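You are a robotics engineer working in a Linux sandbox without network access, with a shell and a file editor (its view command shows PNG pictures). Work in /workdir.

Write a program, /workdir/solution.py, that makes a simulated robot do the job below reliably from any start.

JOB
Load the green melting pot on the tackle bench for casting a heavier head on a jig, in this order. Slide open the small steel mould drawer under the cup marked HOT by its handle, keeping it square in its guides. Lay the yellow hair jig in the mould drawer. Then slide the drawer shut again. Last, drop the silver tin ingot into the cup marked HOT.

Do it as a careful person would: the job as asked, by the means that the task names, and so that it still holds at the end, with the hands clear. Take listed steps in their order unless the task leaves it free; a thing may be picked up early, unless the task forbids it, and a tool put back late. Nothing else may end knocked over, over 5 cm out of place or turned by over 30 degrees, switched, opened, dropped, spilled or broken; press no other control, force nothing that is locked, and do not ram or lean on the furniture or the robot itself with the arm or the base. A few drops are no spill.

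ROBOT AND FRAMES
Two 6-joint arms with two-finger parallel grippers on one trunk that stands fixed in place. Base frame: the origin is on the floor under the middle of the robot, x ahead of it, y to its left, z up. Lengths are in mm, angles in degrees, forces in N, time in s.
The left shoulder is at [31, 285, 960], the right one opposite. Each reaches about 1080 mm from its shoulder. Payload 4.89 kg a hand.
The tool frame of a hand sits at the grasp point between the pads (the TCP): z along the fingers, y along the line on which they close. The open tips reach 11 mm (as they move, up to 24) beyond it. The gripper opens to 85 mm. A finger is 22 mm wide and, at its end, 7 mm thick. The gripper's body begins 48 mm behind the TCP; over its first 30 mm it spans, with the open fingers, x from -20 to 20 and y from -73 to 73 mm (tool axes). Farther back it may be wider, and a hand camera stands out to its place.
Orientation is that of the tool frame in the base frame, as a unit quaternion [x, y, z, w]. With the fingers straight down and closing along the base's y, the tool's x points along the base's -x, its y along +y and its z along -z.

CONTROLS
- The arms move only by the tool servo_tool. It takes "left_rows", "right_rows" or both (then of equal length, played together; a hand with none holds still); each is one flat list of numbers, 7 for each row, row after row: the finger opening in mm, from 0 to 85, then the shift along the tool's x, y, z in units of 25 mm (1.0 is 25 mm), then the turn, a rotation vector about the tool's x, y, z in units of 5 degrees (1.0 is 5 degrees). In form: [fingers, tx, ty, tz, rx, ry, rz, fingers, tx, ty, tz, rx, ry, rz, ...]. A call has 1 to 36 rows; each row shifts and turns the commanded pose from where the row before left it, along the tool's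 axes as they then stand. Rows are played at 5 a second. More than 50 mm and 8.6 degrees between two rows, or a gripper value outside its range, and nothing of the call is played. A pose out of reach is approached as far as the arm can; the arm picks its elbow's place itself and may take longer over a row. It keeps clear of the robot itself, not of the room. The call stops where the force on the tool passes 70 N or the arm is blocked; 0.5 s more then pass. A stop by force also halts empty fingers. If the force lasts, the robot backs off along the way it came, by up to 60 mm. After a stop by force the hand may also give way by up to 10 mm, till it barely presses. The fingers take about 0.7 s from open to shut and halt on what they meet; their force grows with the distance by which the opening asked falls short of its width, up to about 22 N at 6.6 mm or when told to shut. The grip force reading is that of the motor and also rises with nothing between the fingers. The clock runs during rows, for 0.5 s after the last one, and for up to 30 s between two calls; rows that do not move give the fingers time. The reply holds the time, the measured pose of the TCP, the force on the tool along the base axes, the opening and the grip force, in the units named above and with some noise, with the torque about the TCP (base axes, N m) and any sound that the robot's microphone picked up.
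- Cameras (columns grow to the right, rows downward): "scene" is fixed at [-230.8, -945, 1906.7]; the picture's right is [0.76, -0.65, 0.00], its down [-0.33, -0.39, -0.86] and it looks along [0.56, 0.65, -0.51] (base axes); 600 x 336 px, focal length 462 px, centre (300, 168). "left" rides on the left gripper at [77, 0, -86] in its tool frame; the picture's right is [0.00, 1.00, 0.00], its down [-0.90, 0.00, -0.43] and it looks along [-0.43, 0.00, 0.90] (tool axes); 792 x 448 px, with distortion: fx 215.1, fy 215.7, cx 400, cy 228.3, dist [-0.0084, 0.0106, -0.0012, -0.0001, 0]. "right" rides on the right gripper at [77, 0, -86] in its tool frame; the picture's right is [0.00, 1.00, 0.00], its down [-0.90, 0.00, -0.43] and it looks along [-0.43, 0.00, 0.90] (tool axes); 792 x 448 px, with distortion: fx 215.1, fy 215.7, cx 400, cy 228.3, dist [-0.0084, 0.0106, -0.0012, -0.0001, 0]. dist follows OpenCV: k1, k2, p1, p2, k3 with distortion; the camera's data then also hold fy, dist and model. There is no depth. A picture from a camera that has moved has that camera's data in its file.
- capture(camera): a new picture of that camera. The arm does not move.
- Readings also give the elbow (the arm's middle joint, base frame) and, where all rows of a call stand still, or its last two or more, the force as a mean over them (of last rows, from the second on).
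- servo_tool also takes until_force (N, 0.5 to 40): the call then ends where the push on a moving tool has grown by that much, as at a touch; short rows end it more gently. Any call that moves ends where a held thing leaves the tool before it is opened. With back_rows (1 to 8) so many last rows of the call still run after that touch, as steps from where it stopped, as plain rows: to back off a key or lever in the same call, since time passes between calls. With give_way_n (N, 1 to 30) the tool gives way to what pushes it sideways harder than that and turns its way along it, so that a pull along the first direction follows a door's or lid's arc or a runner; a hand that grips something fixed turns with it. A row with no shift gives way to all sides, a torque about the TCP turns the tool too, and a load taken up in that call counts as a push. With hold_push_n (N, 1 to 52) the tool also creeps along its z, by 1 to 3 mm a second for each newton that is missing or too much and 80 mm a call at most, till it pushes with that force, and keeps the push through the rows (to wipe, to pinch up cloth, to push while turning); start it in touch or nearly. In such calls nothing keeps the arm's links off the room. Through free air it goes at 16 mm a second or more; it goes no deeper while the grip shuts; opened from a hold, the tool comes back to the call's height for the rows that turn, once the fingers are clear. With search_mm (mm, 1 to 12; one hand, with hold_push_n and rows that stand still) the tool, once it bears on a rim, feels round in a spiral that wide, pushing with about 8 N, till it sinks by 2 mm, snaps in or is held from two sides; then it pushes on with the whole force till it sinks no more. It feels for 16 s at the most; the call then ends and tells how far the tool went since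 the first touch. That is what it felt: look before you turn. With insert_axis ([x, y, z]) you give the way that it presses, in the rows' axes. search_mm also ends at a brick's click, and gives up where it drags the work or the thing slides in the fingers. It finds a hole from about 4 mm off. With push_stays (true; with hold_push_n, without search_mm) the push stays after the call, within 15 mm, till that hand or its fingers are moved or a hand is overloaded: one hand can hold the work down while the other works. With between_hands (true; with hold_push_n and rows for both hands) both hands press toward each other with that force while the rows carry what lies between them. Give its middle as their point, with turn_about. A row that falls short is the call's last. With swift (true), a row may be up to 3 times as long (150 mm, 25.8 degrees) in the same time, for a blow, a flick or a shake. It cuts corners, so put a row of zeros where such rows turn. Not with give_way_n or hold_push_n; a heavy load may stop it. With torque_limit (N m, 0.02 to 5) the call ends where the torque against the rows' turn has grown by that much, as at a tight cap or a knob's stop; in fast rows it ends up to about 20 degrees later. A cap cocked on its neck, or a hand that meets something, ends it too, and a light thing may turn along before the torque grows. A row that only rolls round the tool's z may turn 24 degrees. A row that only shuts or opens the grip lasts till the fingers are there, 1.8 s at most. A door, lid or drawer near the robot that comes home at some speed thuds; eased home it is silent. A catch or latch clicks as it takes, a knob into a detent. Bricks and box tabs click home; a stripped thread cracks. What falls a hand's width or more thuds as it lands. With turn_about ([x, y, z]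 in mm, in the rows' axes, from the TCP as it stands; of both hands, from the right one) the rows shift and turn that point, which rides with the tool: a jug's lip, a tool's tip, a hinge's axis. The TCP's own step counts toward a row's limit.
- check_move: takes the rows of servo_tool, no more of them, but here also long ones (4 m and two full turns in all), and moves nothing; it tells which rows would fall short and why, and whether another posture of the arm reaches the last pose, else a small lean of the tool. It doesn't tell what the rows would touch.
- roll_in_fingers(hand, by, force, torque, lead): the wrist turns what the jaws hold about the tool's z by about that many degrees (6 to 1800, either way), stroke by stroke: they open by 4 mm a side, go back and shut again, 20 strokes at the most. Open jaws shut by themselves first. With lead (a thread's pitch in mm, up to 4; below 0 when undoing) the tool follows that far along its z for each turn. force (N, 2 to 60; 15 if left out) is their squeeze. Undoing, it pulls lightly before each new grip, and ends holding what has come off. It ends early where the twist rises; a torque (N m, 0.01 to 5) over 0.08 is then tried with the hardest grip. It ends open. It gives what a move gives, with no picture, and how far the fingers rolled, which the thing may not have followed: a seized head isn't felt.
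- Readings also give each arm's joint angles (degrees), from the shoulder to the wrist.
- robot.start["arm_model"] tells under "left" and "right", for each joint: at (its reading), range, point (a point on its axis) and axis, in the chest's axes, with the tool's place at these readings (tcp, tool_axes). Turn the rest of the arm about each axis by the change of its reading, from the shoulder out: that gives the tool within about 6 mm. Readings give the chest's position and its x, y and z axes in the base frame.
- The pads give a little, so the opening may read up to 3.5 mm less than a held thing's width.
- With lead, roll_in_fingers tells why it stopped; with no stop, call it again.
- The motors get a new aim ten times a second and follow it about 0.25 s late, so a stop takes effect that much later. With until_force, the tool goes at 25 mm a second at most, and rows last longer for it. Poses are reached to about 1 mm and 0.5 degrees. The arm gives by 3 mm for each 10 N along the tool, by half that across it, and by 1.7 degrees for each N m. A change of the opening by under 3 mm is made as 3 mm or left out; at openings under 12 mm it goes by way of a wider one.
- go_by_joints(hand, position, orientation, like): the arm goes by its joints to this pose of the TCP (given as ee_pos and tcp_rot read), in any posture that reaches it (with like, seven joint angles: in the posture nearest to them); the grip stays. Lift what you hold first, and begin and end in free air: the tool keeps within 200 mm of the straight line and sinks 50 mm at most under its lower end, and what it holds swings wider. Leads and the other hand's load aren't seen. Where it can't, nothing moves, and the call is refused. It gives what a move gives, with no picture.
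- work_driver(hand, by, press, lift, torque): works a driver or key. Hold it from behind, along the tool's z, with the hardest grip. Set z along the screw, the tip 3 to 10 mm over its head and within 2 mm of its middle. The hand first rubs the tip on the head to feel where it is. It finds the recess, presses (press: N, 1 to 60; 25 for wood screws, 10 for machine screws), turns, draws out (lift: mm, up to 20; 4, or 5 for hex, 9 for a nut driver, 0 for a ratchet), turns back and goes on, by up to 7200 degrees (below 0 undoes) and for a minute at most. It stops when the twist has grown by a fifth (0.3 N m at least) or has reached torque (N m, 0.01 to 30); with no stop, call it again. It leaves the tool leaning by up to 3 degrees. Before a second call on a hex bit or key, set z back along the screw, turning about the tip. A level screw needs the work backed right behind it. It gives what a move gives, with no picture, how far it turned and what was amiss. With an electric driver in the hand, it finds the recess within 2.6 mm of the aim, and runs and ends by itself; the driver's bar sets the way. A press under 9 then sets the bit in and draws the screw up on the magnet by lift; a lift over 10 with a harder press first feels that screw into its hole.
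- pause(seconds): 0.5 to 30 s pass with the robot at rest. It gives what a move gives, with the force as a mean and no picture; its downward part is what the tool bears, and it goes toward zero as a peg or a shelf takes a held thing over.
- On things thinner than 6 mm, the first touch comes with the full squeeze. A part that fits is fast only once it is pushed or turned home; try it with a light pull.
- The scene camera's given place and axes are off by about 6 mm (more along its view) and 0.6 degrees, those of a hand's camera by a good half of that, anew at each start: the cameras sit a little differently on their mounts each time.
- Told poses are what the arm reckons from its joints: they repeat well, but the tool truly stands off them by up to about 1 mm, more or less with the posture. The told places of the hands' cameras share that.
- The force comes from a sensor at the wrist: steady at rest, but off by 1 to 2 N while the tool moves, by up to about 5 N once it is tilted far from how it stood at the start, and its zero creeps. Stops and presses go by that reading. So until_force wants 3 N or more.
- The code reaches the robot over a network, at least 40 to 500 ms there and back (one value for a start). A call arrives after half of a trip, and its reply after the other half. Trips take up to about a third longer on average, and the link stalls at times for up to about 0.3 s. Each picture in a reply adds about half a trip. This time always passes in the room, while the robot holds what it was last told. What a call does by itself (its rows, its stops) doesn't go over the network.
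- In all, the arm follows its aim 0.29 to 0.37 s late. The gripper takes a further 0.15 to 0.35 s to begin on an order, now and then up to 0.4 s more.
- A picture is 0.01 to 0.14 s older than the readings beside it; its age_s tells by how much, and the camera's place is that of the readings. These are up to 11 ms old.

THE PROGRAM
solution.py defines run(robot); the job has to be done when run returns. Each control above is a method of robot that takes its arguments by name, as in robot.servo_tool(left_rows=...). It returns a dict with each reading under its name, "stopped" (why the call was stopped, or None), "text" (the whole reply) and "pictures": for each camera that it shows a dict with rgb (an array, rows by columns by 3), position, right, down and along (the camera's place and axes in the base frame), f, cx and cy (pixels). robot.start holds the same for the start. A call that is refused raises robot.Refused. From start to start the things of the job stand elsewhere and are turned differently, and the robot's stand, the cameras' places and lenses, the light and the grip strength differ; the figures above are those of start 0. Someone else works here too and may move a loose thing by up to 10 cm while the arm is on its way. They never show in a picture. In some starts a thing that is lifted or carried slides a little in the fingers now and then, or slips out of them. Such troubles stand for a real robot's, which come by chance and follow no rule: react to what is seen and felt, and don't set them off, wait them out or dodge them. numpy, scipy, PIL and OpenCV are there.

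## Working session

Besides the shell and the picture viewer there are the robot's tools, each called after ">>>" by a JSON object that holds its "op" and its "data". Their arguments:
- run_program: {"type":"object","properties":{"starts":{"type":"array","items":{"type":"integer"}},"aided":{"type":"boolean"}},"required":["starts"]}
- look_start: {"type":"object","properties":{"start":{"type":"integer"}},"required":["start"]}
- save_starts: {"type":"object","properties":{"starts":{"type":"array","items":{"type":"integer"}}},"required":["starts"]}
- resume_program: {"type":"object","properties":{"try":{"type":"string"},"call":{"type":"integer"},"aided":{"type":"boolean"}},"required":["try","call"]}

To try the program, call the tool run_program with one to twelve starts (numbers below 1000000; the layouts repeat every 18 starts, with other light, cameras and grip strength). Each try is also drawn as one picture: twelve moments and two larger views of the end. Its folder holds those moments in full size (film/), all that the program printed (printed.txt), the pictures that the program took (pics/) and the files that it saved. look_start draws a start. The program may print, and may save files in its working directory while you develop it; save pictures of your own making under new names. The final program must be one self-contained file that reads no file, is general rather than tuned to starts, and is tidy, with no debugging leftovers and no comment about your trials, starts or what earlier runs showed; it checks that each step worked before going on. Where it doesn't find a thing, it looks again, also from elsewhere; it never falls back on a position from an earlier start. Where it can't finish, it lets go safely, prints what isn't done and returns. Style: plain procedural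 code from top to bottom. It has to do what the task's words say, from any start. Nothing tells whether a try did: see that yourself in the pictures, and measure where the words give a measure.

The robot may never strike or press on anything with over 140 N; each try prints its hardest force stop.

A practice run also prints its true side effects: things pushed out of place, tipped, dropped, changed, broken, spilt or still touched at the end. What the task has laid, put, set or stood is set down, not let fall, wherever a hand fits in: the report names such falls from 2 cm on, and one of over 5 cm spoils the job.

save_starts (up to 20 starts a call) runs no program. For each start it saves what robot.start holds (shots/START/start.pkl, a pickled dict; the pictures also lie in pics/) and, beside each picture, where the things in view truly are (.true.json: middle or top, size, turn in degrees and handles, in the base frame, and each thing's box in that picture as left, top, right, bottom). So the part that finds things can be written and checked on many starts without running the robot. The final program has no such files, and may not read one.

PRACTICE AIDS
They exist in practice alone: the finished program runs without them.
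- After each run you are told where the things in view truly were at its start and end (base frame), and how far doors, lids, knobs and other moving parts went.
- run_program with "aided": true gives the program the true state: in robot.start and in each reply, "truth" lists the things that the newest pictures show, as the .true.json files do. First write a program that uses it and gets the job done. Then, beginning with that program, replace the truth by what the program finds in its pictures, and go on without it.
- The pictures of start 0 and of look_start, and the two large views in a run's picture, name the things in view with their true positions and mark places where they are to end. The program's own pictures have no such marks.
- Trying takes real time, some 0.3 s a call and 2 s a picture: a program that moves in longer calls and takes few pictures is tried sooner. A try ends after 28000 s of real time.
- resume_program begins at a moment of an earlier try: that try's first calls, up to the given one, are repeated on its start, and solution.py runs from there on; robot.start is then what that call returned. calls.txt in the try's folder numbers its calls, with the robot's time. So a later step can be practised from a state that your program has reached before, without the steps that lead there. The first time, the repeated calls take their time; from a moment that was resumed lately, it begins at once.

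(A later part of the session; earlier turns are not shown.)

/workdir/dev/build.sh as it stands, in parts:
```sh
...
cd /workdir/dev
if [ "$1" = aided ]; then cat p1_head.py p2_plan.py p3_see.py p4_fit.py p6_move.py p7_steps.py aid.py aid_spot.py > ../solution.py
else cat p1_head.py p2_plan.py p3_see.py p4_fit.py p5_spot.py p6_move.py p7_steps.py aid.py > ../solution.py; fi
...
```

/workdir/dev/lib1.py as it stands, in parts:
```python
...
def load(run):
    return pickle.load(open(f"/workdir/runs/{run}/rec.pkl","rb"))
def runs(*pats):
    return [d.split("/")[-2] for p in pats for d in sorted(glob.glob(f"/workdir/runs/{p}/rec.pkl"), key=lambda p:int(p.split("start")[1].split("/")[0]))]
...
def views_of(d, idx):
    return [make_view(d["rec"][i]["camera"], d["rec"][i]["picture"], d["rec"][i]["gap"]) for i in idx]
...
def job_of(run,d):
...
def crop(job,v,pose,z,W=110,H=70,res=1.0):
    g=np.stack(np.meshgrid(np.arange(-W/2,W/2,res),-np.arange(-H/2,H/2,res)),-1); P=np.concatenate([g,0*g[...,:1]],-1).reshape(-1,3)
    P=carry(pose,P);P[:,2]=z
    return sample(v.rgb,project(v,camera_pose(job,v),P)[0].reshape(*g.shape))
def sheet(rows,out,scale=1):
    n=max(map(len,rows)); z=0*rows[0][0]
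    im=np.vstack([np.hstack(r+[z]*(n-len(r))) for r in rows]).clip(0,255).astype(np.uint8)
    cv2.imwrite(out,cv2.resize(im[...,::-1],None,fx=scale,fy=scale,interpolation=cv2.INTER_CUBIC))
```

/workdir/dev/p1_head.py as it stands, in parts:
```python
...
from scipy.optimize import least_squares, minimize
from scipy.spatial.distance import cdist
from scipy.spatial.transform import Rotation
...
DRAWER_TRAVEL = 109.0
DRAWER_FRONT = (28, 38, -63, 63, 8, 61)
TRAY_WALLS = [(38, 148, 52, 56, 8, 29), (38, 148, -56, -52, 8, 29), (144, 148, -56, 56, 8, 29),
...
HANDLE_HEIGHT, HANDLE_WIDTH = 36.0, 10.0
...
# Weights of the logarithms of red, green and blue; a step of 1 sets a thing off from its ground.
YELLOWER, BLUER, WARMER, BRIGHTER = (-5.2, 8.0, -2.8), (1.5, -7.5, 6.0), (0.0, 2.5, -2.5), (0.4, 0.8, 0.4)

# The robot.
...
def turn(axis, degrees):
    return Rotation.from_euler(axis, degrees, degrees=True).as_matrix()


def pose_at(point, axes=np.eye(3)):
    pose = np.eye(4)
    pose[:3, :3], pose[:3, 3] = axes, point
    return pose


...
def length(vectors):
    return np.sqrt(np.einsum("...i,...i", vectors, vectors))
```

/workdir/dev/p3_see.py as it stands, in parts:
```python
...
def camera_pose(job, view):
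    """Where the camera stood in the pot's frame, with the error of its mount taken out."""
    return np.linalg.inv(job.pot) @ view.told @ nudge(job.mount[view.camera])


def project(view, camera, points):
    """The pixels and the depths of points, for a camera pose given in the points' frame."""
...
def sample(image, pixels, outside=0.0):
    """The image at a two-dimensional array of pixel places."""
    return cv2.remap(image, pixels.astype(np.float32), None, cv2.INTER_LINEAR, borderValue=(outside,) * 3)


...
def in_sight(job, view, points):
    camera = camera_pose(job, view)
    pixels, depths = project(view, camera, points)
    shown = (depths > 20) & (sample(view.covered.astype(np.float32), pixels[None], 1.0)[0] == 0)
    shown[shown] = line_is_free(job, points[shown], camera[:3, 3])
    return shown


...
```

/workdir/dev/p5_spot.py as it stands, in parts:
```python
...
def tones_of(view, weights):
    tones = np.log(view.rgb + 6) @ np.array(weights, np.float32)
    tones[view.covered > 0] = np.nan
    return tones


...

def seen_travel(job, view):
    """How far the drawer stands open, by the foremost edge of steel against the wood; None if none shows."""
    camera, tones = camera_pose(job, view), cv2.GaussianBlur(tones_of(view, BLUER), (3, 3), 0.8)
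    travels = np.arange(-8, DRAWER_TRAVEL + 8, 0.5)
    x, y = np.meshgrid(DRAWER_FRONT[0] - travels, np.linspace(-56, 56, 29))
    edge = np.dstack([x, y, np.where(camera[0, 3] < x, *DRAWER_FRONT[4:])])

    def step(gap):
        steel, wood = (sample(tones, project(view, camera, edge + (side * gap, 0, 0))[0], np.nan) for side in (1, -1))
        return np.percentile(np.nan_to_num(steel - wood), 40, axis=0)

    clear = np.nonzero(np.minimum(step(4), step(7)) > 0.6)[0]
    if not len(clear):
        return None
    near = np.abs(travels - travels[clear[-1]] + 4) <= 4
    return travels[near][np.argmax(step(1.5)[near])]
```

```bash
cd /workdir/dev; cat p6_move.py p7_steps.py aid.py
```

```text
# ---------------------------------------------------------------------------------------------
# Moving
# ---------------------------------------------------------------------------------------------

def measured_pose(job, hand):
    """The pose of a hand as last read, in the base frame."""
    axes = Rotation.from_quat(job.reading[hand + "_tcp_rot"]).as_matrix()
    return pose_at(job.reading[hand + "_ee_pos"], axes)


def play(job, hand, poses, gap, **options):
    """Send a hand through poses in the pot's frame, a row for each. Gives why it stopped, or None."""
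    job.gap[hand] = gap
    for first in range(0, len(poses), 36):
        rows = []
        for pose in poses[first:first + 36]:
            step = np.linalg.inv(tool_pose(job, hand)) @ pose
            rows += [gap, *step[:3, 3] / 25, *Rotation.from_matrix(step[:3, :3]).as_rotvec(degrees=True) / 5]
            job.aim[hand] = job.pot @ pose
        reply = job.robot.servo_tool(**{hand + "_rows": [float(number) for number in rows]}, **options)
        job.reading.update(reply)
        LOG(job, hand, reply, options)
        if reply["stopped"]:
            job.aim[hand] = measured_pose(job, hand)
            return reply["stopped"]
    return None


def set_fingers(job, gap):
    """Open or shut the working hand where it stands; gives the opening that it reached."""
    play(job, job.hand, [tool_pose(job, job.hand)] * 3, gap)
    return job.reading[job.hand + "_finger_gap"]


def glide(job, corners):
    """Take the working hand through free air. Gives False if its load left it on the way."""
    hand = job.hand
    poses = [tool_pose(job, hand)]
    for corner in corners:
        poses += straight_way(job, hand, poses[-1], corner, 22 if job.load else 35, 7) + [corner]
    stopped = play(job, hand, poses[1:] + poses[-1:], job.gap[hand])
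    if job.load and not still_held(job):
        return False
    distance, angle = apart(measured_pose(job, hand), job.aim[hand])
    if stopped or distance > 15 or angle > 6:
        job.aim[hand] = measured_pose(job, hand)
        raise CannotFinish(f"the {hand} arm was held up on its way ({stopped or 'it fell short'})")
    if distance > 1.5 or angle > 1:
        job.aim[hand] = measured_pose(job, hand)
        play(job, hand, straight_way(job, hand, tool_pose(job, hand), corners[-1], 22, 7), job.gap[hand])
    return True


def go_to(job, goal, gap=None):
    """Take the working hand to a pose round all that is known, and set its fingers there."""
    gap = job.gap[job.hand] if gap is None else gap
    route = plan_route(job, job.hand, goal, job.load.width if job.load else job.gap[job.hand])
    if route is None:
        raise CannotFinish(f"the {job.hand} arm has no free way to where it is needed")
    arrived = glide(job, route)
    if arrived and gap != job.gap[job.hand]:
        set_fingers(job, gap)
    return arrived


def feel_to(job, goal, step=4.0, force=5.0):
    """Go straight and slowly until something pushes back. Gives how far short of the goal it ended."""
    hand = job.hand
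    play(job, hand, straight_way(job, hand, tool_pose(job, hand), goal, step, 2), job.gap[hand], until_force=force)
    return apart(measured_pose(job, hand), job.pot @ goal)[0]


def still_held(job):
    """Whether the load is between the fingers; if not, it is forgotten."""
    if job.reading[job.hand + "_finger_gap"] < min(job.load.width - 6, job.load.width / 2):
        print(f"The {job.load.name} slipped out of the fingers.")
        job.things[job.load.name] = resting(tool_pose(job, job.hand) @ job.load.in_tool, job.load.name)
        job.load = None
    return job.load is not None


def resting(pose, name, ground=0.0):
    """The pose in which a thing lies flat on the ground under this one."""
    return pose_at((*pose[:2, 3], ground + THINGS[name].size[2] / 2), turn("z", yaw_of(pose)))


def park(job):
    """Draw the working hand back beside the robot, out of the other one's way."""
    hand = job.hand
    places = [(300, 430), (250, 400), (260, 330), (220, 280)]
    options = [(cost, np.linalg.inv(job.pot) @ pose_at((x, y * SIDE[hand], 1290), FINGERS_DOWN))
               for cost, (x, y) in enumerate(places)]
    pose = best_option(options, lambda pose: clearance(job, hand, [pose], WIDE_OPEN), 0, 40, 0.2)[0]
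    if pose is None:
        raise CannotFinish(f"there is no room to park the {hand} arm")
    go_to(job, pose)


def take_view(job, camera):
    reply = job.robot.capture(camera=camera)
    job.reading.update(reply)
    KEEP(job, camera, reply)
    return make_view(camera, reply["pictures"][camera], job.reading.get(camera + "_finger_gap"))


def look_at(job, point, distance, **choices):
    """A picture of the point from the working hand, or None if it cannot get there."""
    pose = plan_look(job, job.hand, np.array(point, float), distance, **choices)
    if pose is None or plan_route(job, job.hand, pose, job.gap[job.hand]) is None:
        return None
    go_to(job, pose, WIDE_OPEN)
    return take_view(job, job.hand)


# ---------------------------------------------------------------------------------------------
# Getting the bearings
# ---------------------------------------------------------------------------------------------

def find_pot(job):
    """Raise both cameras toward the bench, in one direction after another, until the pot is found."""
    views = [make_view(camera, picture, WIDE_OPEN) for camera, picture in job.robot.start["pictures"].items()]
    points = {hand: job.aim[hand][:3, 3] for hand in SIDE}
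    for heading, lean in [(0, 30), (25, 40), (-25, 40), (0, 10)]:
        for hand in SIDE:
            goal = pose_at(points[hand], tool_axes(heading, lean, heading))
            play(job, hand, straight_way(job, hand, job.aim[hand], goal, 30, 7) + [goal] * 2, WIDE_OPEN)
        close_views = [take_view(job, hand) for hand in SIDE]
        pot = rough_pot(views + close_views)
        if pot is not None:
            job.pot = pot
            quality = fit_pot(job, close_views, (12, 8, 5, 3))
            NOTE(job, "first fit", quality)
            if quality > 0.4:
                job.views = close_views
                return
        job.pot, job.mount = np.eye(4), {camera: np.zeros(6) for camera in job.mount}
        views = [take_view(job, "scene")] + close_views
    raise CannotFinish("the melting pot was not found")


def choose_hand(job):
    """The hand that works the drawer and reaches the cup with the most ease."""
    costs = {hand: plan_handle(job, hand)[1] + plan_drop(job, hand, usual_load("ingot"))[1] for hand in SIDE}
    hand = min(costs, key=costs.get)
    if costs[hand] == np.inf:
        raise CannotFinish("neither arm reaches both the drawer and the cup")
    return hand


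def use_hand(job, hand):
    """Make this the working hand: park the other, and settle its camera's mount on the pot."""
    job.hand = other_hand(hand)
    park(job)
    job.hand = hand
    views = [look_at(job, (10, -20, 30), 300, facings=(0, 20, -20), leans=(25, 35, 15, 45)),
             look_at(job, (-10, -60, 30), 340, facings=(90, 70, 110, 50), leans=(0, 15, 30)),
             look_at(job, (20, 30, 30), 320, facings=(-90, -70, -110, -50), leans=(15, 0, 30))]
    views = [view for view in views if view is not None]
    job.views += views
    quality = fit_pot(job, job.views, (6, 4, 3))
    NOTE(job, "fit", quality, len(views))
    if len(views) < 2 or quality < 0.4:
        raise CannotFinish("the pot could not be measured from close by")
    return views


def locate(job, name, views=()):
    """Find a loose thing: in the pictures at hand, where it was last, then all over the bench."""
    if spot(job, name, views):
        return
    places = [(-120, 0, 0), (-120, -250, 0), (-110, 110, 0), (100, 125, 0), (270, 0, 0), (-100, -480, 0)]
    if name in job.things:
        places.insert(0, job.things.pop(name)[:3, 3])
    for place in places:
        view = look_at(job, place, 300)
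        if view is not None and spot(job, name, [view]):
            return
    raise CannotFinish(f"the {name} was not found")


# ---------------------------------------------------------------------------------------------
# Handling the loose things
# ---------------------------------------------------------------------------------------------

def try_pick(job, name, plain):
    """One try to lift a thing, aimed anew from right over it. Gives whether it is in the hand."""
    way = None
    for _ in range(4):
        expected = job.things[name]
        way = way or plan_grip(job, job.hand, name, plain)[0]
        if way is None:
            return False
        go_to(job, drawn_back(grip_pose(name, expected, way), HOVER), way.gap)
        locate(job, name, [take_view(job, job.hand)])
        pose = grip_pose(name, job.things[name], way)
        distance, angle = apart(drawn_back(pose, HOVER), tool_pose(job, job.hand))
        room = clearance(job, job.hand, approach_poses(pose, HOVER), way.gap, touching=name)
        NOTE(job, "pick", name, vars(way), distance, angle, room)
        if distance < 10 and angle < 15 and room > 1:
            break
        way = None
    else:
        return False
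    glide(job, [drawn_back(pose, 35)])
    KEEPVIEW(job)
    short = feel_to(job, pose)
    width = set_fingers(job, 0) if short < 4 else 0
    KEEPVIEW(job)
    least, most = (way.across - 12, way.across + 4) if way.lengthwise else THINGS[name].holds
    if not least < width < most:
        set_fingers(job, way.gap)
        glide(job, [drawn_back(pose, HOVER)])
        locate(job, name, [take_view(job, job.hand)])
        return False
    job.load = load_after(name, job.things.pop(name), way)
    job.load.width = width
    ok = glide(job, [drawn_back(pose, 45)])
    KEEPVIEW(job)
    return ok


def let_go(job, ground, back=70):
    """Open the hand and draw it back; the load is noted as lying on the ground beneath."""
    load, pose = job.load, tool_pose(job, job.hand)
    job.load = None
    set_fingers(job, min(load.width + 16, WIDE_OPEN))
    glide(job, [drawn_back(pose, back)])
    job.things[load.name] = resting(pose @ load.in_tool, load.name, ground)


def set_down(job, places):
    """Lower the load on to one of the (cost, point) places until it touches. Gives whether it got there."""
    pose = plan_lay(job, job.hand, job.load, places)[0]
    if pose is None:
        raise CannotFinish(f"there is no way to set the {job.load.name} down")
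    if not go_to(job, drawn_back(pose, 50)):
        return False
    KEEPVIEW(job)
    feel_to(job, drawn_back(pose, 5))
    feel_to(job, shifted(pose, (0, 0, -2)), step=1.2, force=4)
    if not still_held(job):
        return False
    let_go(job, places[0][1][2])
    return True


def free_places(job, near):
    """Places on the bench that are out of the way of the drawer, the pot and the other things."""
    grid = np.array(list(product(range(-190, -50, 20), range(-150, 121, 15), [0])), float)
    swept = (-DRAWER_TRAVEL - 10, 30, -63, 63, 0, 60)
    room = np.minimum(box_distance(grid, [swept]), room_distance(grid, 0))
    for pose in job.things.values():
        room = np.minimum(room, length(grid - pose[:3, 3]) - 40)
    edge = np.minimum(grid[:, 0] - BENCH[0], BENCH[3] - grid[:, 1])
    costs = np.maximum(70 - room, 0) + 0.3 * np.maximum(90 - edge, 0) + 0.03 * length(grid - near)
    return [(costs[k], grid[k]) for k in np.argsort(costs)[:4]]


def move_aside(job, name):
    """Put a thing where it is easy to take and not in the drawer's way, with whichever hand reaches it."""
    main = job.hand
    if plan_grip(job, main, name, False)[0] is None:
        job.hand = None
        reached = plan_grip(job, other_hand(main), name, False)[0] is not None
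        job.hand = main
        if not reached:
            raise CannotFinish(f"the {name} lies where no hand can grip it")
        use_hand(job, other_hand(main))
    near = job.things[name][:3, 3]
    if try_pick(job, name, False):
        set_down(job, free_places(job, near))
    locate(job, name, [take_view(job, job.hand)])
    if job.hand != main:
        use_hand(job, main)


# ---------------------------------------------------------------------------------------------
# The drawer
# ---------------------------------------------------------------------------------------------

def in_drawers_way(job, name):
    balls = thing_balls(name, job.things[name])
    swept = (-DRAWER_TRAVEL - 35, 30, -40, 40, 0, 60), (DRAWER_FRONT[0] - DRAWER_TRAVEL, 38, -63, 63, 0, 60)
    return np.min(box_distance(balls[:, :3], swept) - balls[:, 3]) < 8


def slide_drawer(job, goal):
    """One try to take the handle and slide the drawer along its guides to its stop at that travel."""
    hand = job.hand
    grip = plan_handle(job, hand)[0]
    if grip is None:
        raise CannotFinish("there is no room for the hand at the drawer's handle")
    at_handle = shifted(grip, (-job.travel, 0, 0))
    go_to(job, drawn_back(at_handle, 70), HANDLE_GAP)
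    KEEPVIEW(job)
    glide(job, [drawn_back(at_handle, 30)])
    if feel_to(job, at_handle) < 4 and abs(set_fingers(job, 0) - HANDLE_WIDTH) < 4:
        outward = 1 if goal > job.travel else -1
        for force in (12, 12, 20, 30, 40, 40):
            lag = tool_pose(job, hand)[0, 3] - (grip[0, 3] - job.travel)
            beyond, step = (3, 0.8) if outward * (goal - job.travel) < 12 else (-6, 4)
            feel_to(job, shifted(grip, (lag - goal - beyond * outward, 0, 0)), step, force)
            job.travel = grip[0, 3] - (np.linalg.inv(job.pot) @ measured_pose(job, hand))[0, 3]
            NOTE(job, "travel", job.travel)
            if outward * (goal - job.travel) < 2.5 and beyond > 0:
                break
        at_handle = shifted(grip, (-job.travel, 0, 0))
        play(job, hand, straight_way(job, hand, tool_pose(job, hand), at_handle, 4, 2), 0)
    set_fingers(job, HANDLE_GAP)
    glide(job, [drawn_back(at_handle, 70)])
    KEEPVIEW(job)


def move_drawer(job, goal):
    for _ in range(3):
        slide_drawer(job, goal)
        if abs(job.travel - goal) < 4:
            job.travel = goal
            return
    raise CannotFinish("the drawer does not slide all the way")


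# ---------------------------------------------------------------------------------------------
# The steps of the job
# ---------------------------------------------------------------------------------------------

def open_drawer(job):
    for _ in range(6):
        awkward = [name for name in THINGS if in_drawers_way(job, name)]
        if plan_grip(job, job.hand, "jig", True, DRAWER_TRAVEL)[0] is None:
            awkward.append("jig")
        if not awkward:
            move_drawer(job, DRAWER_TRAVEL)
            return
        move_aside(job, awkward[0])
    raise CannotFinish("the drawer's way could not be cleared")


def lay_jig(job):
    for _ in range(8):
        if plan_grip(job, job.hand, "jig", True)[0] is None:
            move_aside(job, "jig")
        elif try_pick(job, "jig", True) and set_down(job, tray_places(job.travel)):
            KEEPVIEW(job)
            del job.things["jig"]
            return
        else:
            locate(job, "jig")
    raise CannotFinish("the jig could not be got into the drawer")


def shut_drawer(job):
    move_drawer(job, 0.0)


def drop_ingot(job):
    for _ in range(8):
        if plan_grip(job, job.hand, "ingot", True)[0] is None:
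            move_aside(job, "ingot")
            continue
        if try_pick(job, "ingot", True):
            pose = plan_drop(job, job.hand, job.load)[0]
            if go_to(job, drawn_back(pose, 60)):
                KEEPVIEW(job)
                feel_to(job, pose)
                KEEPVIEW(job)
                width, job.load = job.load.width, None
                set_fingers(job, width + 10)
                glide(job, [drawn_back(pose, 70)])
                KEEPVIEW(job)
                return
        locate(job, "ingot")
    raise CannotFinish("the ingot could not be got into the cup")


def run(robot):
    job = SimpleNamespace(robot=robot, reading=dict(robot.start), pot=np.eye(4), travel=0.0, things={}, views=[],
                          hand=None, load=None, gap=dict.fromkeys(SIDE, WIDE_OPEN),
                          mount={camera: np.zeros(6) for camera in robot.start["pictures"]})
    job.aim = {hand: measured_pose(job, hand) for hand in SIDE}
    try:
        find_pot(job)
        views = use_hand(job, choose_hand(job))
        for name in THINGS:
            locate(job, name, views)
        open_drawer(job)
        lay_jig(job)
        shut_drawer(job)
        drop_ingot(job)
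        park(job)
        print("Done")
    except CannotFinish as trouble:
        print("Not done:", trouble)
    finally:
        FINISH(job)


import pickle, sys, time
REC, TRUTH, LINES = [], {}, []
np.set_printoptions(suppress=True, precision=2, linewidth=200)
def true_pot():
    if "melting pot" not in TRUTH: return None
    t = TRUTH["melting pot"]; R = turn("z", t["yaw"] - 90)
    return pose_at(np.array(t["centre"]) - R @ (111.6, -45, 83), R)
def OUT(*a):
    LINES.append(" ".join(str(round(x, 2)) if isinstance(x, float) else str(x) for x in a))
def LOG(job, hand, r, options):
    p = np.linalg.inv(job.pot) @ measured_pose(job, hand)
    OUT("   t", r["time_s"], hand[0], p[:3, 3].round(1), "err", (p[:3, 3] - tool_pose(job, hand)[:3, 3]).round(1), "F", r[hand + "_contact_force"], "gap", r[hand + "_finger_gap"], options or "", r["stopped"] or "",
        [l for l in r["text"].split("\n") if not l.startswith(("time_s", "left_", "right_", "left joints", "right joints", "chest"))] or "")
def KEEP(job, camera, r):
    for t in job.robot.start.get("truth", []): TRUTH.setdefault(t["name"], t)
    for t in r.get("truth", []): TRUTH[t["name"]] = t
    f = sys._getframe(2); names = []
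    while f and f.f_code.co_name != "run": names.append(f.f_code.co_name); f = f.f_back
    REC.append(dict(camera=camera, picture=r["pictures"][camera], truth=r.get("truth"), known=dict(TRUTH), gap=job.reading.get(camera + "_finger_gap"), travel=job.travel,
                    load=job.load and dict(vars(job.load)), tool=measured_pose(job, camera) if camera in SIDE else None, where=names, things=dict(job.things), t=r.get("time_s")))
    OUT("   pic", len(REC) - 1, camera, names, [(t["name"], t["centre"], t["yaw"], t["tilt"]) for t in r.get("truth", []) if t["name"] in ("hair jig", "tin ingot")])
def KEEPVIEW(job):
    take_view(job, job.hand)
def NOTE(job, *a):
    T = true_pot(); e = np.linalg.inv(T) @ job.pot if T is not None else job.pot
    OUT(*a, *(("pot", e[:3, 3], round(yaw_of(e), 2), {h: m.round(2).tolist() for h, m in job.mount.items() if m.any()}) if "fit" in a[0] else ()))
def FINISH(job):
    pickle.dump(dict(rec=REC, pot=job.pot, mount=job.mount, start=job.robot.start), open("rec.pkl", "wb"))
    open("log.txt", "w").write("\n".join(LINES) + "\n")
```

```bash
cd /workdir; grep -n -B2 -A1 "left the tool" runs/00[789]_start*/log.txt | cut -c1-200 | sed 's/runs\///' | head -60; cat dev/lib1.py; cat dev/off11.py
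```

```text
008_start10/log.txt-54-   t 87.2 l [ -66.1 -143.1   26. ] err [-0.6  0.1 -0.3] F [-0.4, 0.4, 0.3] gap 17.8   
008_start10/log.txt-55-   pic 15 left ['KEEPVIEW', 'try_pick', 'lay_jig'] [('hair jig', [534.0, -33.0, 867.0], -60.0, 0), ('tin ingot', [378.0, 213.0, 868.0], 8.0, 0)]
008_start10/log.txt:56:   t 88.8 l [ -66.  -143.8   71.1] err [-0.5 -0.6 -0.2] F [-0.4, 0.3, -0.6] gap 0.0  stopped in row 5 (left hand): the held thing left the tool; the commanded pose is now t
008_start10/log.txt-57-   pic 16 left ['KEEPVIEW', 'try_pick', 'lay_jig'] [('hair jig', [535.0, -35.0, 867.0], -60.0, 0), ('tin ingot', [378.0, 213.0, 868.0], 8.0, 0)]
--
008_start10/log.txt-103-   t 159.5 l [-226.6  114.6   70.3] err [0.2 1.  0. ] F [-0.4, 0.2, -2.4] gap 33.9   
008_start10/log.txt-104-   pic 29 left ['KEEPVIEW', 'try_pick', 'drop_ingot'] [('hair jig', [686.0, 100.0, 882.0], -30.0, 0), ('tin ingot', [377.0, 214.0, 913.0], 8.0, 0)]
008_start10/log.txt:105:   t 162.6 l [-134.    47.6  158.8] err [-246.    47.6  -54.5] F [-0.3, 0.2, -0.2] gap 0.0  stopped in row 8 (left hand): the held thing left the tool; the commanded pose 
008_start10/log.txt-106-   t 164.1 l [-119.3   47.5  215.9] err [ 0.1 -0.   0.5] F [-0.3, 0.5, -0.5] gap 0.0   
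--
008_start6/log.txt-53-   t 84.5 r [ -59.1 -134.2   26. ] err [-1.3 -0.1  0.4] F [-0.3, 0.0, 0.7] gap 17.9   
008_start6/log.txt-54-   pic 15 right ['KEEPVIEW', 'try_pick', 'lay_jig'] [('hair jig', [685.0, -184.0, 867.0], 0.0, 0), ('tin ingot', [615.0, 53.0, 868.0], -138.0, 0)]
008_start6/log.txt:55:   t 86.2 r [ -59.2 -134.4   70.8] err [-1.4 -0.3  0.2] F [-0.1, -0.1, 0.2] gap 0.0  stopped in row 5 (right hand): the held thing left the tool; the commanded pose is now t
008_start6/log.txt-56-   pic 16 right ['KEEPVIEW', 'try_pick', 'lay_jig'] [('hair jig', [683.0, -184.0, 867.0], 0.0, 0), ('tin ingot', [615.0, 53.0, 868.0], -138.0, 0)]
--
009_start16/log.txt-23-   t 37.8 l [-50.4  56.7  69. ] err [0.2 0.3 0.1] F [0.1, 0.7, -1.8] gap 34.1   
009_start16/log.txt-24-   pic 8 left ['KEEPVIEW', 'try_pick', 'move_aside', 'open_drawer'] [('hair jig', [692.0, -63.0, 867.0], -36.0, 0), ('tin ingot', [723.0, 112.0, 907.0], -168.0, 0)]
009_start16/log.txt:25:   t 42.1 l [-207.8 -112.4   71.2] err [0.6 0.4 0.1] F [0.3, 0.2, 0.4] gap 0.0  stopped in row 16 (left hand): the held thing left the tool; the commanded pose is now the m
009_start16/log.txt-26-   pic 9 left ['move_aside', 'open_drawer'] [('hair jig', [692.0, -63.0, 867.0], -36.0, 0), ('tin ingot', [566.0, -71.0, 868.0], 146.0, 0)]
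--
009_start16/log.txt-51-   t 85.6 l [ -52.5 -121.4   73.5] err [-0.  -0.4 -0.1] F [0.2, 0.2, -0.4] gap 18.0   
009_start16/log.txt-52-   pic 15 left ['KEEPVIEW', 'try_pick', 'lay_jig'] [('hair jig', [692.0, -63.0, 912.0], -36.0, 0), ('tin ingot', [566.0, -71.0, 868.0], 146.0, 0)]
009_start16/log.txt:53:   t 87.5 l [ -52.2 -121.5  154.7] err [ -34.6 -115.5   63.3] F [-0.1, 0.2, 0.3] gap 0.0  stopped in row 4 (left hand): the held thing left the tool; the commanded pose is 
009_start16/log.txt-54-   t 89.2 l [ -49.4 -121.6  214.8] err [-0.1  0.1  0.3] F [0.4, 0.1, 0.0] gap 0.0   
--
009_start16/log.txt-98-   t 161.9 l [-188.1 -122.3   72.3] err [ 0.1 -0.1 -0.3] F [0.3, 0.2, -2.2] gap 34.1   
009_start16/log.txt-99-   pic 28 left ['KEEPVIEW', 'try_pick', 'drop_ingot'] [('hair jig', [835.0, 51.0, 882.0], -30.0, 0), ('tin ingot', [566.0, -71.0, 913.0], 146.0, 0)]
009_start16/log.txt:100:   t 166.8 l [-41.7   1.8 260.5] err [-141.5   -3.8   42.3] F [-0.3, 0.1, 0.2] gap 0.0  stopped in row 15 (left hand): the held thing left the tool; the commanded pose is 
009_start16/log.txt-101-   t 169.1 l [-33.4 -11.9 215.1] err [ 0.6 -0.7 -0.4] F [0.4, 0.0, 0.7] gap 0.0   
--
009_start16/log.txt-113-   t 185.1 l [-67.1   3.6  72.4] err [ 0.4 -0.4 -0.2] F [0.2, 0.2, -1.5] gap 34.1   
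009_start16/log.txt-114-   pic 33 left ['KEEPVIEW', 'try_pick', 'drop_ingot'] [('hair jig', [835.0, 51.0, 882.0], -30.0, 0), ('tin ingot', [687.0, 55.0, 913.0], 145.0, 0)]
009_start16/log.txt:115:   t 187.8 l [-87.4   3.  121.6] err [-187.2   -2.6  -96.6] F [0.4, 0.0, 0.3] gap 0.0  stopped in row 3 (left hand): the held thing left the tool; the commanded pose is no
009_start16/log.txt-116-   t 189.7 l [-75.3  -4.7 215.6] err [-0.5 -0.3  0.1] F [-0.1, 0.0, 0.1] gap 0.0   
--
009_start16/log.txt-126-   t 203.4 l [-69.5   1.   27.7] err [0.  0.  0.1] F [0.2, 0.4, 0.7] gap 34.1   
009_start16/log.txt-127-   pic 37 left ['KEEPVIEW', 'try_pick', 'drop_ingot'] [('hair jig', [835.0, 51.0, 882.0], -30.0, 0), ('tin ingot', [685.0, 52.0, 868.0], 147.0, 0)]
009_start16/log.txt:128:   t 205.0 l [-69.7   1.1  72.7] err [-0.2  0.1  0.1] F [0.2, 0.3, 0.3] gap 23.5  stopped in row 5 (left hand): the held thing left the tool; the commanded pose is now the
import pickle, glob, json, time, sys, os
exec("".join(open(f"/workdir/dev/{p}.py").read() for p in ["p1_head","p2_plan","p3_see","p4_fit"]+(["p5_spot"] if os.path.exists("/workdir/dev/p5_spot.py") else [])))
np.set_printoptions(suppress=True, precision=2, linewidth=200)
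def load(run):
    return pickle.load(open(f"/workdir/runs/{run}/rec.pkl","rb"))
def runs(*pats):
    return [d.split("/")[-2] for p in pats for d in sorted(glob.glob(f"/workdir/runs/{p}/rec.pkl"), key=lambda p:int(p.split("start")[1].split("/")[0]))]
def true_pot(run):
    s=int(run.split("start")[1])%18; th={}
    for c in ['scene','left','right']:
        for t in json.load(open(f'/workdir/shots/{s}/pics/000_{c}.true.json'))['things']: th.setdefault(t['name'],t)
    R=turn('z',th['melting pot']['yaw']-90)
    a=np.array(th['sinker mould slide']['handles'][0],float); b=np.array(th['melting pot']['centre'])-R@(111.6,-45,83)
    return pose_at((*((a+b)/2)[:2],860),R)
def views_of(d, idx):
    return [make_view(d["rec"][i]["camera"], d["rec"][i]["picture"], d["rec"][i]["gap"]) for i in idx]
KEY={"jig":"hair jig","ingot":"tin ingot"}
def job_of(run,d):
    f=f"/workdir/runs/{run}/fit.pkl"
    if not os.path.exists(f):
        job=SimpleNamespace(pot=d["pot"],mount={h:np.zeros(6) for h in SIDE},travel=0)
        if int(run[:3])<10: fit_pot(job,views_of(d,range(5)),(12,8,5,3,3))
        else: job.mount=d["mount"]
        pickle.dump((job.pot,job.mount),open(f,"wb"))
    pot,mount=pickle.load(open(f,"rb"))
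    return SimpleNamespace(pot=pot,mount=mount,travel=0,things={},load=None)
def true_thing(job,e,name,known=False):
    t=e["known"].get(KEY[name]) if known else next((t for t in e["truth"] or [] if t["name"]==KEY[name]),None)
    return None if t is None else np.linalg.inv(job.pot)@pose_at(t["centre"],turn("z",t["yaw"]))
def crop(job,v,pose,z,W=110,H=70,res=1.0):
    g=np.stack(np.meshgrid(np.arange(-W/2,W/2,res),-np.arange(-H/2,H/2,res)),-1); P=np.concatenate([g,0*g[...,:1]],-1).reshape(-1,3)
    P=carry(pose,P);P[:,2]=z
    return sample(v.rgb,project(v,camera_pose(job,v),P)[0].reshape(*g.shape))
def sheet(rows,out,scale=1):
    n=max(map(len,rows)); z=0*rows[0][0]
    im=np.vstack([np.hstack(r+[z]*(n-len(r))) for r in rows]).clip(0,255).astype(np.uint8)
    cv2.imwrite(out,cv2.resize(im[...,::-1],None,fx=scale,fy=scale,interpolation=cv2.INTER_CUBIC))
exec(open('lib1.py').read())
A={0:[],1:[]}; B={}
for r in runs("007_*","008_*","009_*"):
    d=load(r); job=job_of(r,d)
    for i,e in enumerate(d["rec"]):
        if e["load"] or i<2: continue
        job.travel=float(e["travel"]); v=views_of(d,[i])[0]; eye=camera_pose(job,v)[:3,3]
        T=true_thing(job,e,"ingot",True)
        if eye[2]>200: A[int(T[2,3]>100)].append(bright_area_in_cup(job,v))
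        P=np.array([(20-job.travel,y,8) for y in np.linspace(-56,56,9)])
        if in_sight(job,v,P).mean()>0.7:
            t=seen_travel(job,v); B.setdefault((e["where"][1] if i>4 else f"survey{i}",round(job.travel)),[]).append(None if t is None else float(t-job.travel))
print("empty",sorted(A[0])[-12:],"\nfull",sorted(A[1]))
for k,v in B.items(): print(k,v)
```

```bash
cd /workdir/dev; cp p5_spot.py old/p5_spot_v1.py; cp p6_move.py old/p6_v1.py; cp p7_steps.py old/p7_v1.py; cp p2_plan.py old/p2_v1.py; cp aid.py old/aid_v1.py
python3 - <<'E'
s=open('p5_spot.py').read()
i=s.index('def seen_travel')
s=s[:i]+'''def seen_travel(job, view):
    """How far the drawer stands open, by the steel bar of its handle against the wood; None if it is not seen."""
    camera, tones = camera_pose(job, view), cv2.GaussianBlur(tones_of(view, BLUER), (3, 3), 0.8)
    travels = np.arange(-10, DRAWER_TRAVEL + 10, 0.5)

    def ridge(ys, half_width):
        x, y = np.meshgrid(-travels, ys)
        bar = np.dstack([x, y, np.full(x.shape, HANDLE_HEIGHT)])
        front, *middle, back = (sample(tones, project(view, camera, bar + (shift, 0, 0))[0], np.nan)
                                for shift in (-half_width, -3, 0, 3, half_width))
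        return np.median(np.nan_to_num(np.mean(middle, 0) - np.maximum(front, back)), 0)

    beside = np.maximum(ridge((-62, -57, -52), 9), ridge((52, 57, 62), 9))
    scores = gaussian_filter1d(ridge(np.linspace(-28, 28, 15), 9) - np.maximum(beside, 0), 3)
    return travels[scores.argmax()], scores.max()
'''
open('p5_spot.py','w').write(s)
E
cat > off12.py <<'E'
exec(open('lib1.py').read())
B={}
for r in runs("007_*","008_*","009_*"):
    d=load(r); job=job_of(r,d)
    for i,e in enumerate(d["rec"]):
        if e["load"] or i<2: continue
        job.travel=float(e["travel"]); v=views_of(d,[i])[0]; eye=camera_pose(job,v)[:3,3]
        P=np.array([(-job.travel-7,y,40) for y in np.linspace(-56,56,9)])
        off=eye-(-job.travel,0,36)
        if in_sight(job,v,P).mean()>0.8 and length(off)<400 and abs(off[0])<0.6*off[2] and abs(off[1])<0.8*off[2]:
            t,s=seen_travel(job,v); B.setdefault((e["where"][1] if i>4 else f"survey{i}",round(job.travel/10)*10),[]).append(f"{t-job.travel:.1f}({s:.1f})")
for k,v in B.items(): print(k," ".join(v))
E
python3 off12.py
```

```text
('survey2', 0) -2.5(0.3) -2.0(0.3) 15.0(0.1) 3.5(0.3) 3.0(0.2) 0.0(0.4) 3.0(0.3) -2.5(0.2) -2.0(0.3) -2.5(0.2) -2.5(0.4) -2.5(0.2) 0.5(0.3) -1.5(0.2) -2.0(0.2) -2.0(0.3) -2.0(0.2) 1.0(0.3)
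('survey3', 0) -2.0(0.3) 0.5(0.5) 3.0(0.3) 1.5(0.4) 1.0(0.5) 3.0(0.4) 4.0(0.3) 3.0(0.4) -1.0(0.4) 3.0(0.4) 1.0(0.5) 3.0(0.4) 3.5(0.4) 0.5(0.6) 2.5(0.3) 1.0(0.5) 0.5(0.7) 0.0(0.6)
('survey4', 0) -1.5(0.6) -0.5(0.5) -1.5(0.4) -1.0(0.2) -1.5(0.5) -1.5(0.6) -1.5(0.6) -1.5(0.5) -0.5(0.9) -1.5(0.9) -1.5(1.2) -1.0(0.6) -1.5(0.4) -1.0(0.9) -1.0(0.8) -1.0(0.6) -1.0(0.4) -0.5(0.5)
('move_aside', 0) 0.5(0.4) 0.5(0.4) -0.5(0.5)
('open_drawer', 0) 1.0(0.4)
('try_pick', 0) 1.5(0.3)
('slide_drawer', 0) -1.0(0.2) -0.5(0.2) 1.0(0.2) 1.2(0.3) 1.0(0.2) 1.5(0.2) 1.0(0.6) 1.5(0.6) -0.5(0.2) 1.0(0.2) -1.5(0.2) -0.2(0.2) 1.0(0.3) 2.5(0.2) 0.5(0.7) 1.1(0.7) 1.0(0.4) 1.2(0.5) 0.0(0.7) 0.5(0.8) 3.4(0.2) 1.0(0.2) 0.2(0.2) 1.5(0.4) 2.5(0.4) 1.5(0.6) 2.1(0.5) 2.9(0.2) 2.0(0.1) 3.3(0.3) 0.5(0.3) 0.5(0.3)
('slide_drawer', 110) -0.0(1.1) -1.5(1.1) 0.2(0.7) -0.5(0.7) 1.0(0.5) 0.0(0.6) 0.5(0.8) 0.5(0.8) -0.8(0.7) -1.5(0.8) -1.7(0.6) -3.0(0.6) 0.5(0.6) 0.3(0.9) 0.0(0.8) 0.1(0.7) 0.5(0.8) 0.3(0.8) -0.5(0.9) 1.0(0.7) -0.6(0.6) -1.0(0.5) 1.4(0.5) 0.0(0.6) 1.0(0.8) 1.0(0.8) 0.3(0.5) 2.5(0.6) 0.5(0.6) -0.2(0.6) -0.5(0.5)
('lay_jig', 110) 0.0(0.5) -3.0(0.5) -2.5(0.4) -2.5(0.1) -2.0(0.5) -2.5(0.9) -2.0(0.6) -3.0(0.4) -0.5(0.1) 0.5(0.4) -3.5(0.3) -2.5(0.3) 0.5(0.3) -2.0(0.7) -1.0(0.5) -0.5(0.7) -2.5(0.1) -1.0(0.5) -2.5(0.7) -1.5(0.6) -2.0(0.4) -4.0(0.3)
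('drop_ingot', 0) 5.5(0.3) 0.5(0.1) -1.5(0.3) 5.0(0.1) 4.0(0.0) 0.5(0.3) 0.0(0.1) 5.0(0.1) 5.0(0.3) 4.5(0.1) -0.5(0.8) 0.0(0.5) 0.0(0.8) 0.0(0.2) 5.0(0.1) -0.5(0.7) -1.5(1.1) 4.0(0.1)
('locate', 110) -0.5(0.2) -4.0(0.2) -1.0(0.8) -1.0(0.7) -0.5(0.1)
('try_pick', 110) -1.0(0.3)
('locate', 0) -1.5(0.5) 0.0(0.3)
```

```bash
cd /workdir/dev; cat > show12.py <<'E'
exec(open('lib1.py').read())
rows=[]
for r in runs("008_*","009_*")[::3]:
    d=load(r); job=job_of(r,d); row=[]
    idx=[2,3,4]+[i for i,e in enumerate(d["rec"]) if e["where"][1:2]==["slide_drawer"]][1:4:2]+[len(d["rec"])-1]
    for i in idx:
        e=d["rec"][i]; job.travel=float(e["travel"]); v=views_of(d,[i])[0]
        row.append(crop(job,v,pose_at((-job.travel+10,0,0),turn("z",-90)),36,W=170,H=100))
    rows.append(row)
sheet(rows,"/workdir/dev/h12.png",1.3)
E
python3 show12.py
```

```text
(no output)
```

View /workdir/dev/h12.png

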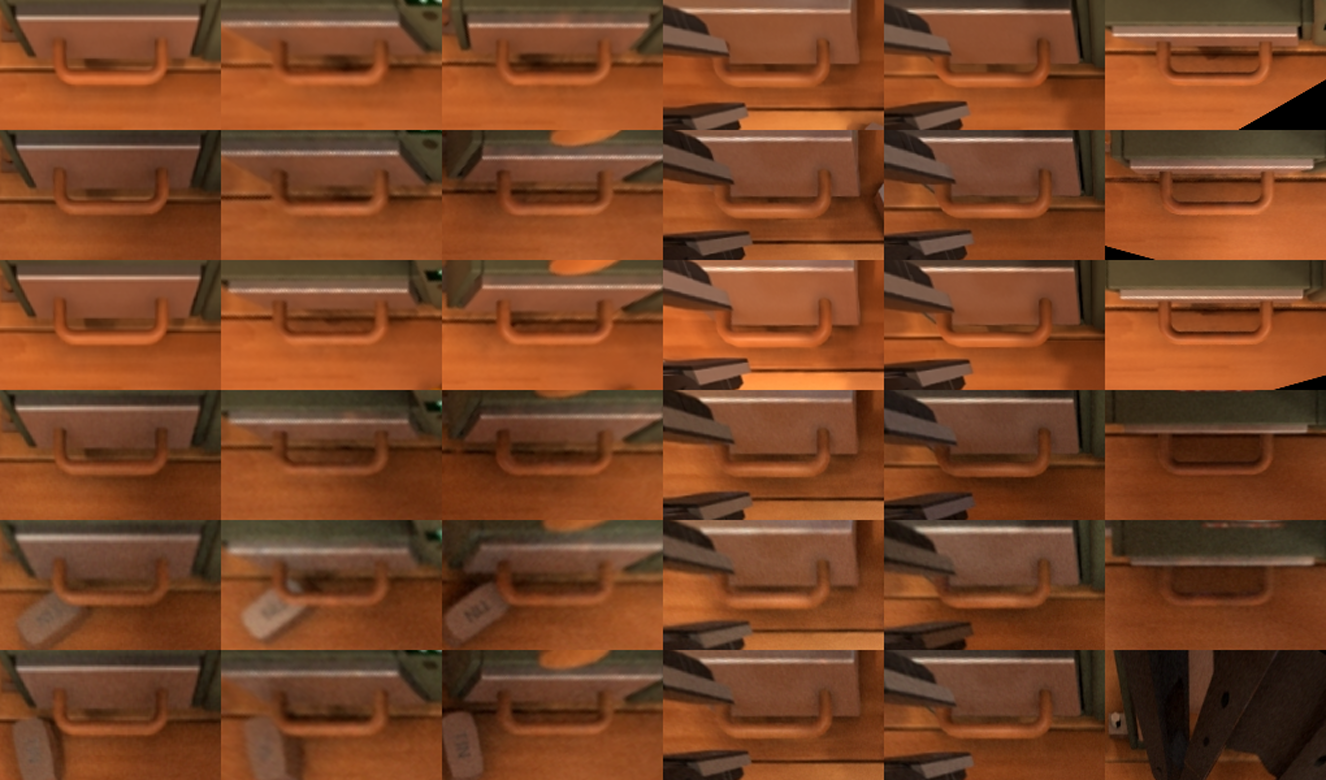

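```bash
cd /workdir/dev; python3 - <<'E'
s=open('p5_spot.py').read()
i=s.index('def seen_travel')
s=s[:i]+'''def seen_travel(job, view):
    """How far the drawer stands open, by the gleaming top edge of its front; None if that does not show."""
    camera, tones = camera_pose(job, view), cv2.GaussianBlur(tones_of(view, WHITER), (3, 3), 0.8)
    travels = np.arange(-10, DRAWER_TRAVEL + 10, 0.5)
    x, y = np.meshgrid(DRAWER_GLEAM - travels, np.linspace(-56, 56, 29))
    edge = np.dstack([x, y, np.full(x.shape, DRAWER_FRONT[5])])
    before, on, behind = (sample(tones, project(view, camera, edge + (shift, 0, 0))[0], np.nan) for shift in (-7, 0, 7))
    gleam = gaussian_filter1d(np.percentile(np.nan_to_num(on - np.maximum(before, behind)), 40, axis=0), 2)
    return travels[gleam.argmax()], gleam.max()
'''
open('p5_spot.py','w').write(s)
s=open('p1_head.py').read()
s=s.replace("""YELLOWER, BLUER, WARMER, BRIGHTER = (-5.2, 8.0, -2.8), (1.5, -7.5, 6.0), (0.0, 2.5, -2.5), (0.4, 0.8, 0.4)
""","""YELLOWER, BLUER, WARMER = (-5.2, 8.0, -2.8), (1.5, -7.5, 6.0), (0.0, 2.5, -2.5)
BRIGHTER, WHITER = (0.4, 0.8, 0.4), (0.0, 0.5, 2.0)
""")
s=s.replace("DRAWER_FRONT = (28, 38, -63, 63, 8, 61)","DRAWER_FRONT, DRAWER_GLEAM = (28, 38, -63, 63, 8, 61), 30.0")
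open('p1_head.py','w').write(s)
E
sed -i 's/P=np.array(\[(-job.travel-7,y,40)/P=np.array([(26-job.travel,y,64)/' off12.py; python3 off12.py
```

```text
('survey2', 0) 0.0(1.1) 0.0(1.2) -0.5(1.3) 0.0(1.2) -0.5(1.1) -0.5(1.2) 0.0(1.2) -0.5(1.2) 0.0(1.3) 0.5(1.0) 0.0(1.1) 0.0(1.1) -0.5(1.3) 0.0(1.2) 0.0(1.3) -0.5(1.2) 0.0(1.2) -0.5(1.3)
('survey3', 0) 0.5(1.0) -0.5(1.2) -0.5(1.1) 0.5(1.1) 0.0(1.2) -1.0(1.2) 0.0(1.1) -0.5(1.1) 0.0(1.1) -0.5(1.0) 0.0(1.2) -0.5(1.1) -0.5(1.1) 0.0(1.1) -0.5(1.1) -0.5(1.2) 0.0(1.2) 0.0(1.0)
('survey4', 0) 0.0(1.1) -0.5(1.1) -0.5(1.1) 0.5(0.8) 0.0(1.1) -0.5(1.0) 0.0(1.1) -0.5(1.1) 0.5(1.1) 0.0(1.1) 0.0(1.0) -0.5(1.1) 0.5(1.0) 0.5(1.1) -0.5(1.1)
('move_aside', 0) 1.0(1.5) 1.0(1.5) 1.5(1.4)
('open_drawer', 0) 1.0(1.5)
('try_pick', 0) 1.5(1.6)
('lay_jig', 110) -3.5(0.7) -1.5(0.8) -4.0(1.0) -4.0(1.5) -4.5(0.9) -5.0(0.9) -3.5(0.9) -5.0(0.6) -3.0(0.9) -3.5(1.3) -1.0(0.7) -4.5(1.6) -0.5(0.5) -4.0(0.6) -0.5(0.5) -0.5(0.6) -4.0(1.1) -3.5(0.6) -4.0(0.6) -4.5(0.7) -4.0(0.7) -4.0(0.7) -3.5(1.1) -1.0(0.7)
('drop_ingot', 0) 0.0(1.7) 0.0(1.2) 0.5(1.3) 0.0(1.4) -1.0(1.3) -0.5(2.1) -0.5(1.3) -1.0(1.7) -0.5(1.6) -1.0(1.5) 0.0(1.5) 0.5(1.6) -1.0(1.5) -1.0(1.8) -1.0(1.8) -0.5(1.6) -0.5(1.6) -1.0(1.2) -0.5(1.4)
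('locate', 110) -3.0(1.0) -4.5(1.1) -1.5(0.5) -4.0(0.8)
('try_pick', 110) 0.0(0.6)
('locate', 0) 0.0(1.2) 0.5(1.1)
```

```bash
cd /workdir/dev; sed -e 's/if in_sight.*:$/if e["where"][1:2]==["slide_drawer"]:/' off12.py > off13.py; python3 off13.py
```

```text
('slide_drawer', 0) -1.0(1.3) -0.5(1.4) 0.5(1.1) 1.2(1.2) 1.0(1.2) 2.0(1.2) 0.5(1.4) 1.0(1.2) 0.0(1.3) 1.9(1.2) 0.0(1.2) 0.5(1.2) -2.5(1.2) -1.2(1.2) 0.5(1.2) 1.5(1.2) 0.5(1.2) 1.1(1.3) 0.5(1.2) 0.7(1.2) 1.0(1.1) 1.0(1.2) 1.5(1.3) 2.4(1.3) -0.5(1.2) -0.3(1.2) 0.5(1.2) 1.5(1.3) 1.0(1.3) 1.6(1.2) -0.5(1.1) 1.9(1.2) 0.5(1.4) 1.8(1.4) 0.0(1.1) 0.5(1.1)
('slide_drawer', 110) -1.0(0.7) -2.0(0.6) 0.7(0.6) -85.0(0.5) 1.5(0.8) 0.5(0.8) 0.5(0.6) -0.5(0.6) 1.4(0.8) -1.0(0.7) -0.8(0.6) -1.0(0.6) -2.2(0.6) -3.5(0.7) 0.8(0.5) 0.0(0.5) -83.2(0.4) -83.0(0.4) -0.4(0.6) -0.5(0.6) 0.3(0.5) -0.5(0.6) 1.7(0.7) 0.0(0.7) -1.1(0.7) -1.5(0.8) 0.9(0.5) -0.5(0.6) 0.5(0.6) 0.5(0.6) -0.2(0.8) -2.0(0.8) 1.5(0.9) -0.5(0.9) -0.2(0.5) -85.5(0.5)
```

```bash
cd /workdir/dev; python3 - <<'E'
s=open('p5_spot.py').read()
s=s.replace('''    return travels[gleam.argmax()], gleam.max()
''','''    peaks = find_peaks(gleam, height=max(0.25, 0.6 * gleam.max()))[0]
    return (travels[peaks[-1]], gleam[peaks[-1]]) if len(peaks) else (999, gleam.max())
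''')
open('p5_spot.py','w').write(s)
s=open('p1_head.py').read()
s=s.replace("from scipy.spatial.distance","from scipy.signal import find_peaks\nfrom scipy.spatial.distance")
open('p1_head.py','w').write(s)
E
python3 off13.py; python3 off12.py | cut -c1-330
```

```text
('slide_drawer', 0) -1.0(1.3) -0.5(1.4) 0.5(1.1) 1.2(1.2) 1.0(1.2) 2.0(1.2) 0.5(1.4) 1.0(1.2) 0.0(1.3) 1.9(1.2) 0.0(1.2) 0.5(1.2) -2.5(1.2) -1.2(1.2) 0.5(1.2) 1.5(1.2) 0.5(1.2) 1.1(1.3) 0.5(1.2) 0.7(1.2) 1.0(1.1) 1.0(1.2) 1.5(1.3) 2.4(1.3) -0.5(1.2) -0.3(1.2) 0.5(1.2) 1.5(1.3) 1.0(1.3) 1.6(1.2) -0.5(1.1) 1.9(1.2) 0.5(1.4) 1.8(1.4) 0.0(1.1) 0.5(1.1)
('slide_drawer', 110) -1.0(0.7) -2.0(0.6) 0.7(0.6) 0.0(0.5) 1.5(0.8) 0.5(0.8) 0.5(0.6) -0.5(0.6) 1.4(0.8) -1.0(0.7) -0.8(0.6) -1.0(0.6) -2.2(0.6) -3.5(0.7) 0.8(0.5) 0.0(0.5) -0.2(0.3) 0.0(0.3) -0.4(0.6) -0.5(0.6) 0.3(0.5) -0.5(0.6) 1.7(0.7) 0.0(0.7) -1.1(0.7) -1.5(0.8) 0.9(0.5) -0.5(0.6) 0.5(0.6) 0.5(0.6) -0.2(0.8) -2.0(0.8) 1.5(0.9) -0.5(0.9) -0.2(0.5) -1.0(0.4)
('survey2', 0) 0.0(1.1) 0.0(1.2) -0.5(1.3) 0.0(1.2) -0.5(1.1) -0.5(1.2) 0.0(1.2) -0.5(1.2) 0.0(1.3) 0.5(1.0) 0.0(1.1) 0.0(1.1) -0.5(1.3) 0.0(1.2) 0.0(1.3) -0.5(1.2) 0.0(1.2) -0.5(1.3)
('survey3', 0) 0.5(1.0) -0.5(1.2) -0.5(1.1) 0.5(1.1) 0.0(1.2) -1.0(1.2) 0.0(1.1) -0.5(1.1) 0.0(1.1) -0.5(1.0) 0.0(1.2) -0.5(1.1) -0.5(1.1) 0.0(1.1) -0.5(1.1) -0.5(1.2) 0.0(1.2) 0.0(1.0)
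('survey4', 0) 0.0(1.1) -0.5(1.1) -0.5(1.1) 0.5(0.8) 0.0(1.1) -0.5(1.0) 0.0(1.1) -0.5(1.1) 0.5(1.1) 0.0(1.1) 0.0(1.0) -0.5(1.1) 0.5(1.0) 0.5(1.1) -0.5(1.1)
('move_aside', 0) 1.0(1.5) 1.0(1.5) 1.5(1.4)
('open_drawer', 0) 1.0(1.5)
('try_pick', 0) 1.5(1.6)
('lay_jig', 110) -3.5(0.7) -1.5(0.8) -4.0(1.0) -4.0(1.5) -4.5(0.9) -5.0(0.9) -3.5(0.9) -1.5(0.4) -3.0(0.9) -3.5(1.3) -1.0(0.7) -4.5(1.6) -0.5(0.5) -4.0(0.6) -0.5(0.5) -0.5(0.6) -4.0(1.1) -0.5(0.4) -4.0(0.6) -4.5(0.7) -0.5(0.6) -1.0(0.6) -3.5(1.1) -1.0(0.7)
('drop_ingot', 0) 0.0(1.7) 0.0(1.2) 0.5(1.3) 0.0(1.4) -1.0(1.3) -0.5(2.1) -0.5(1.3) -1.0(1.7) -0.5(1.6) -1.0(1.5) 0.0(1.5) 0.5(1.6) -1.0(1.5) -1.0(1.8) -1.0(1.8) -0.5(1.6) -0.5(1.6) -1.0(1.2) -0.5(1.4)
('locate', 110) -3.0(1.0) -4.5(1.1) -1.5(0.5) -4.0(0.8)
('try_pick', 110) 0.0(0.6)
('locate', 0) 0.0(1.2) 0.5(1.1)
```

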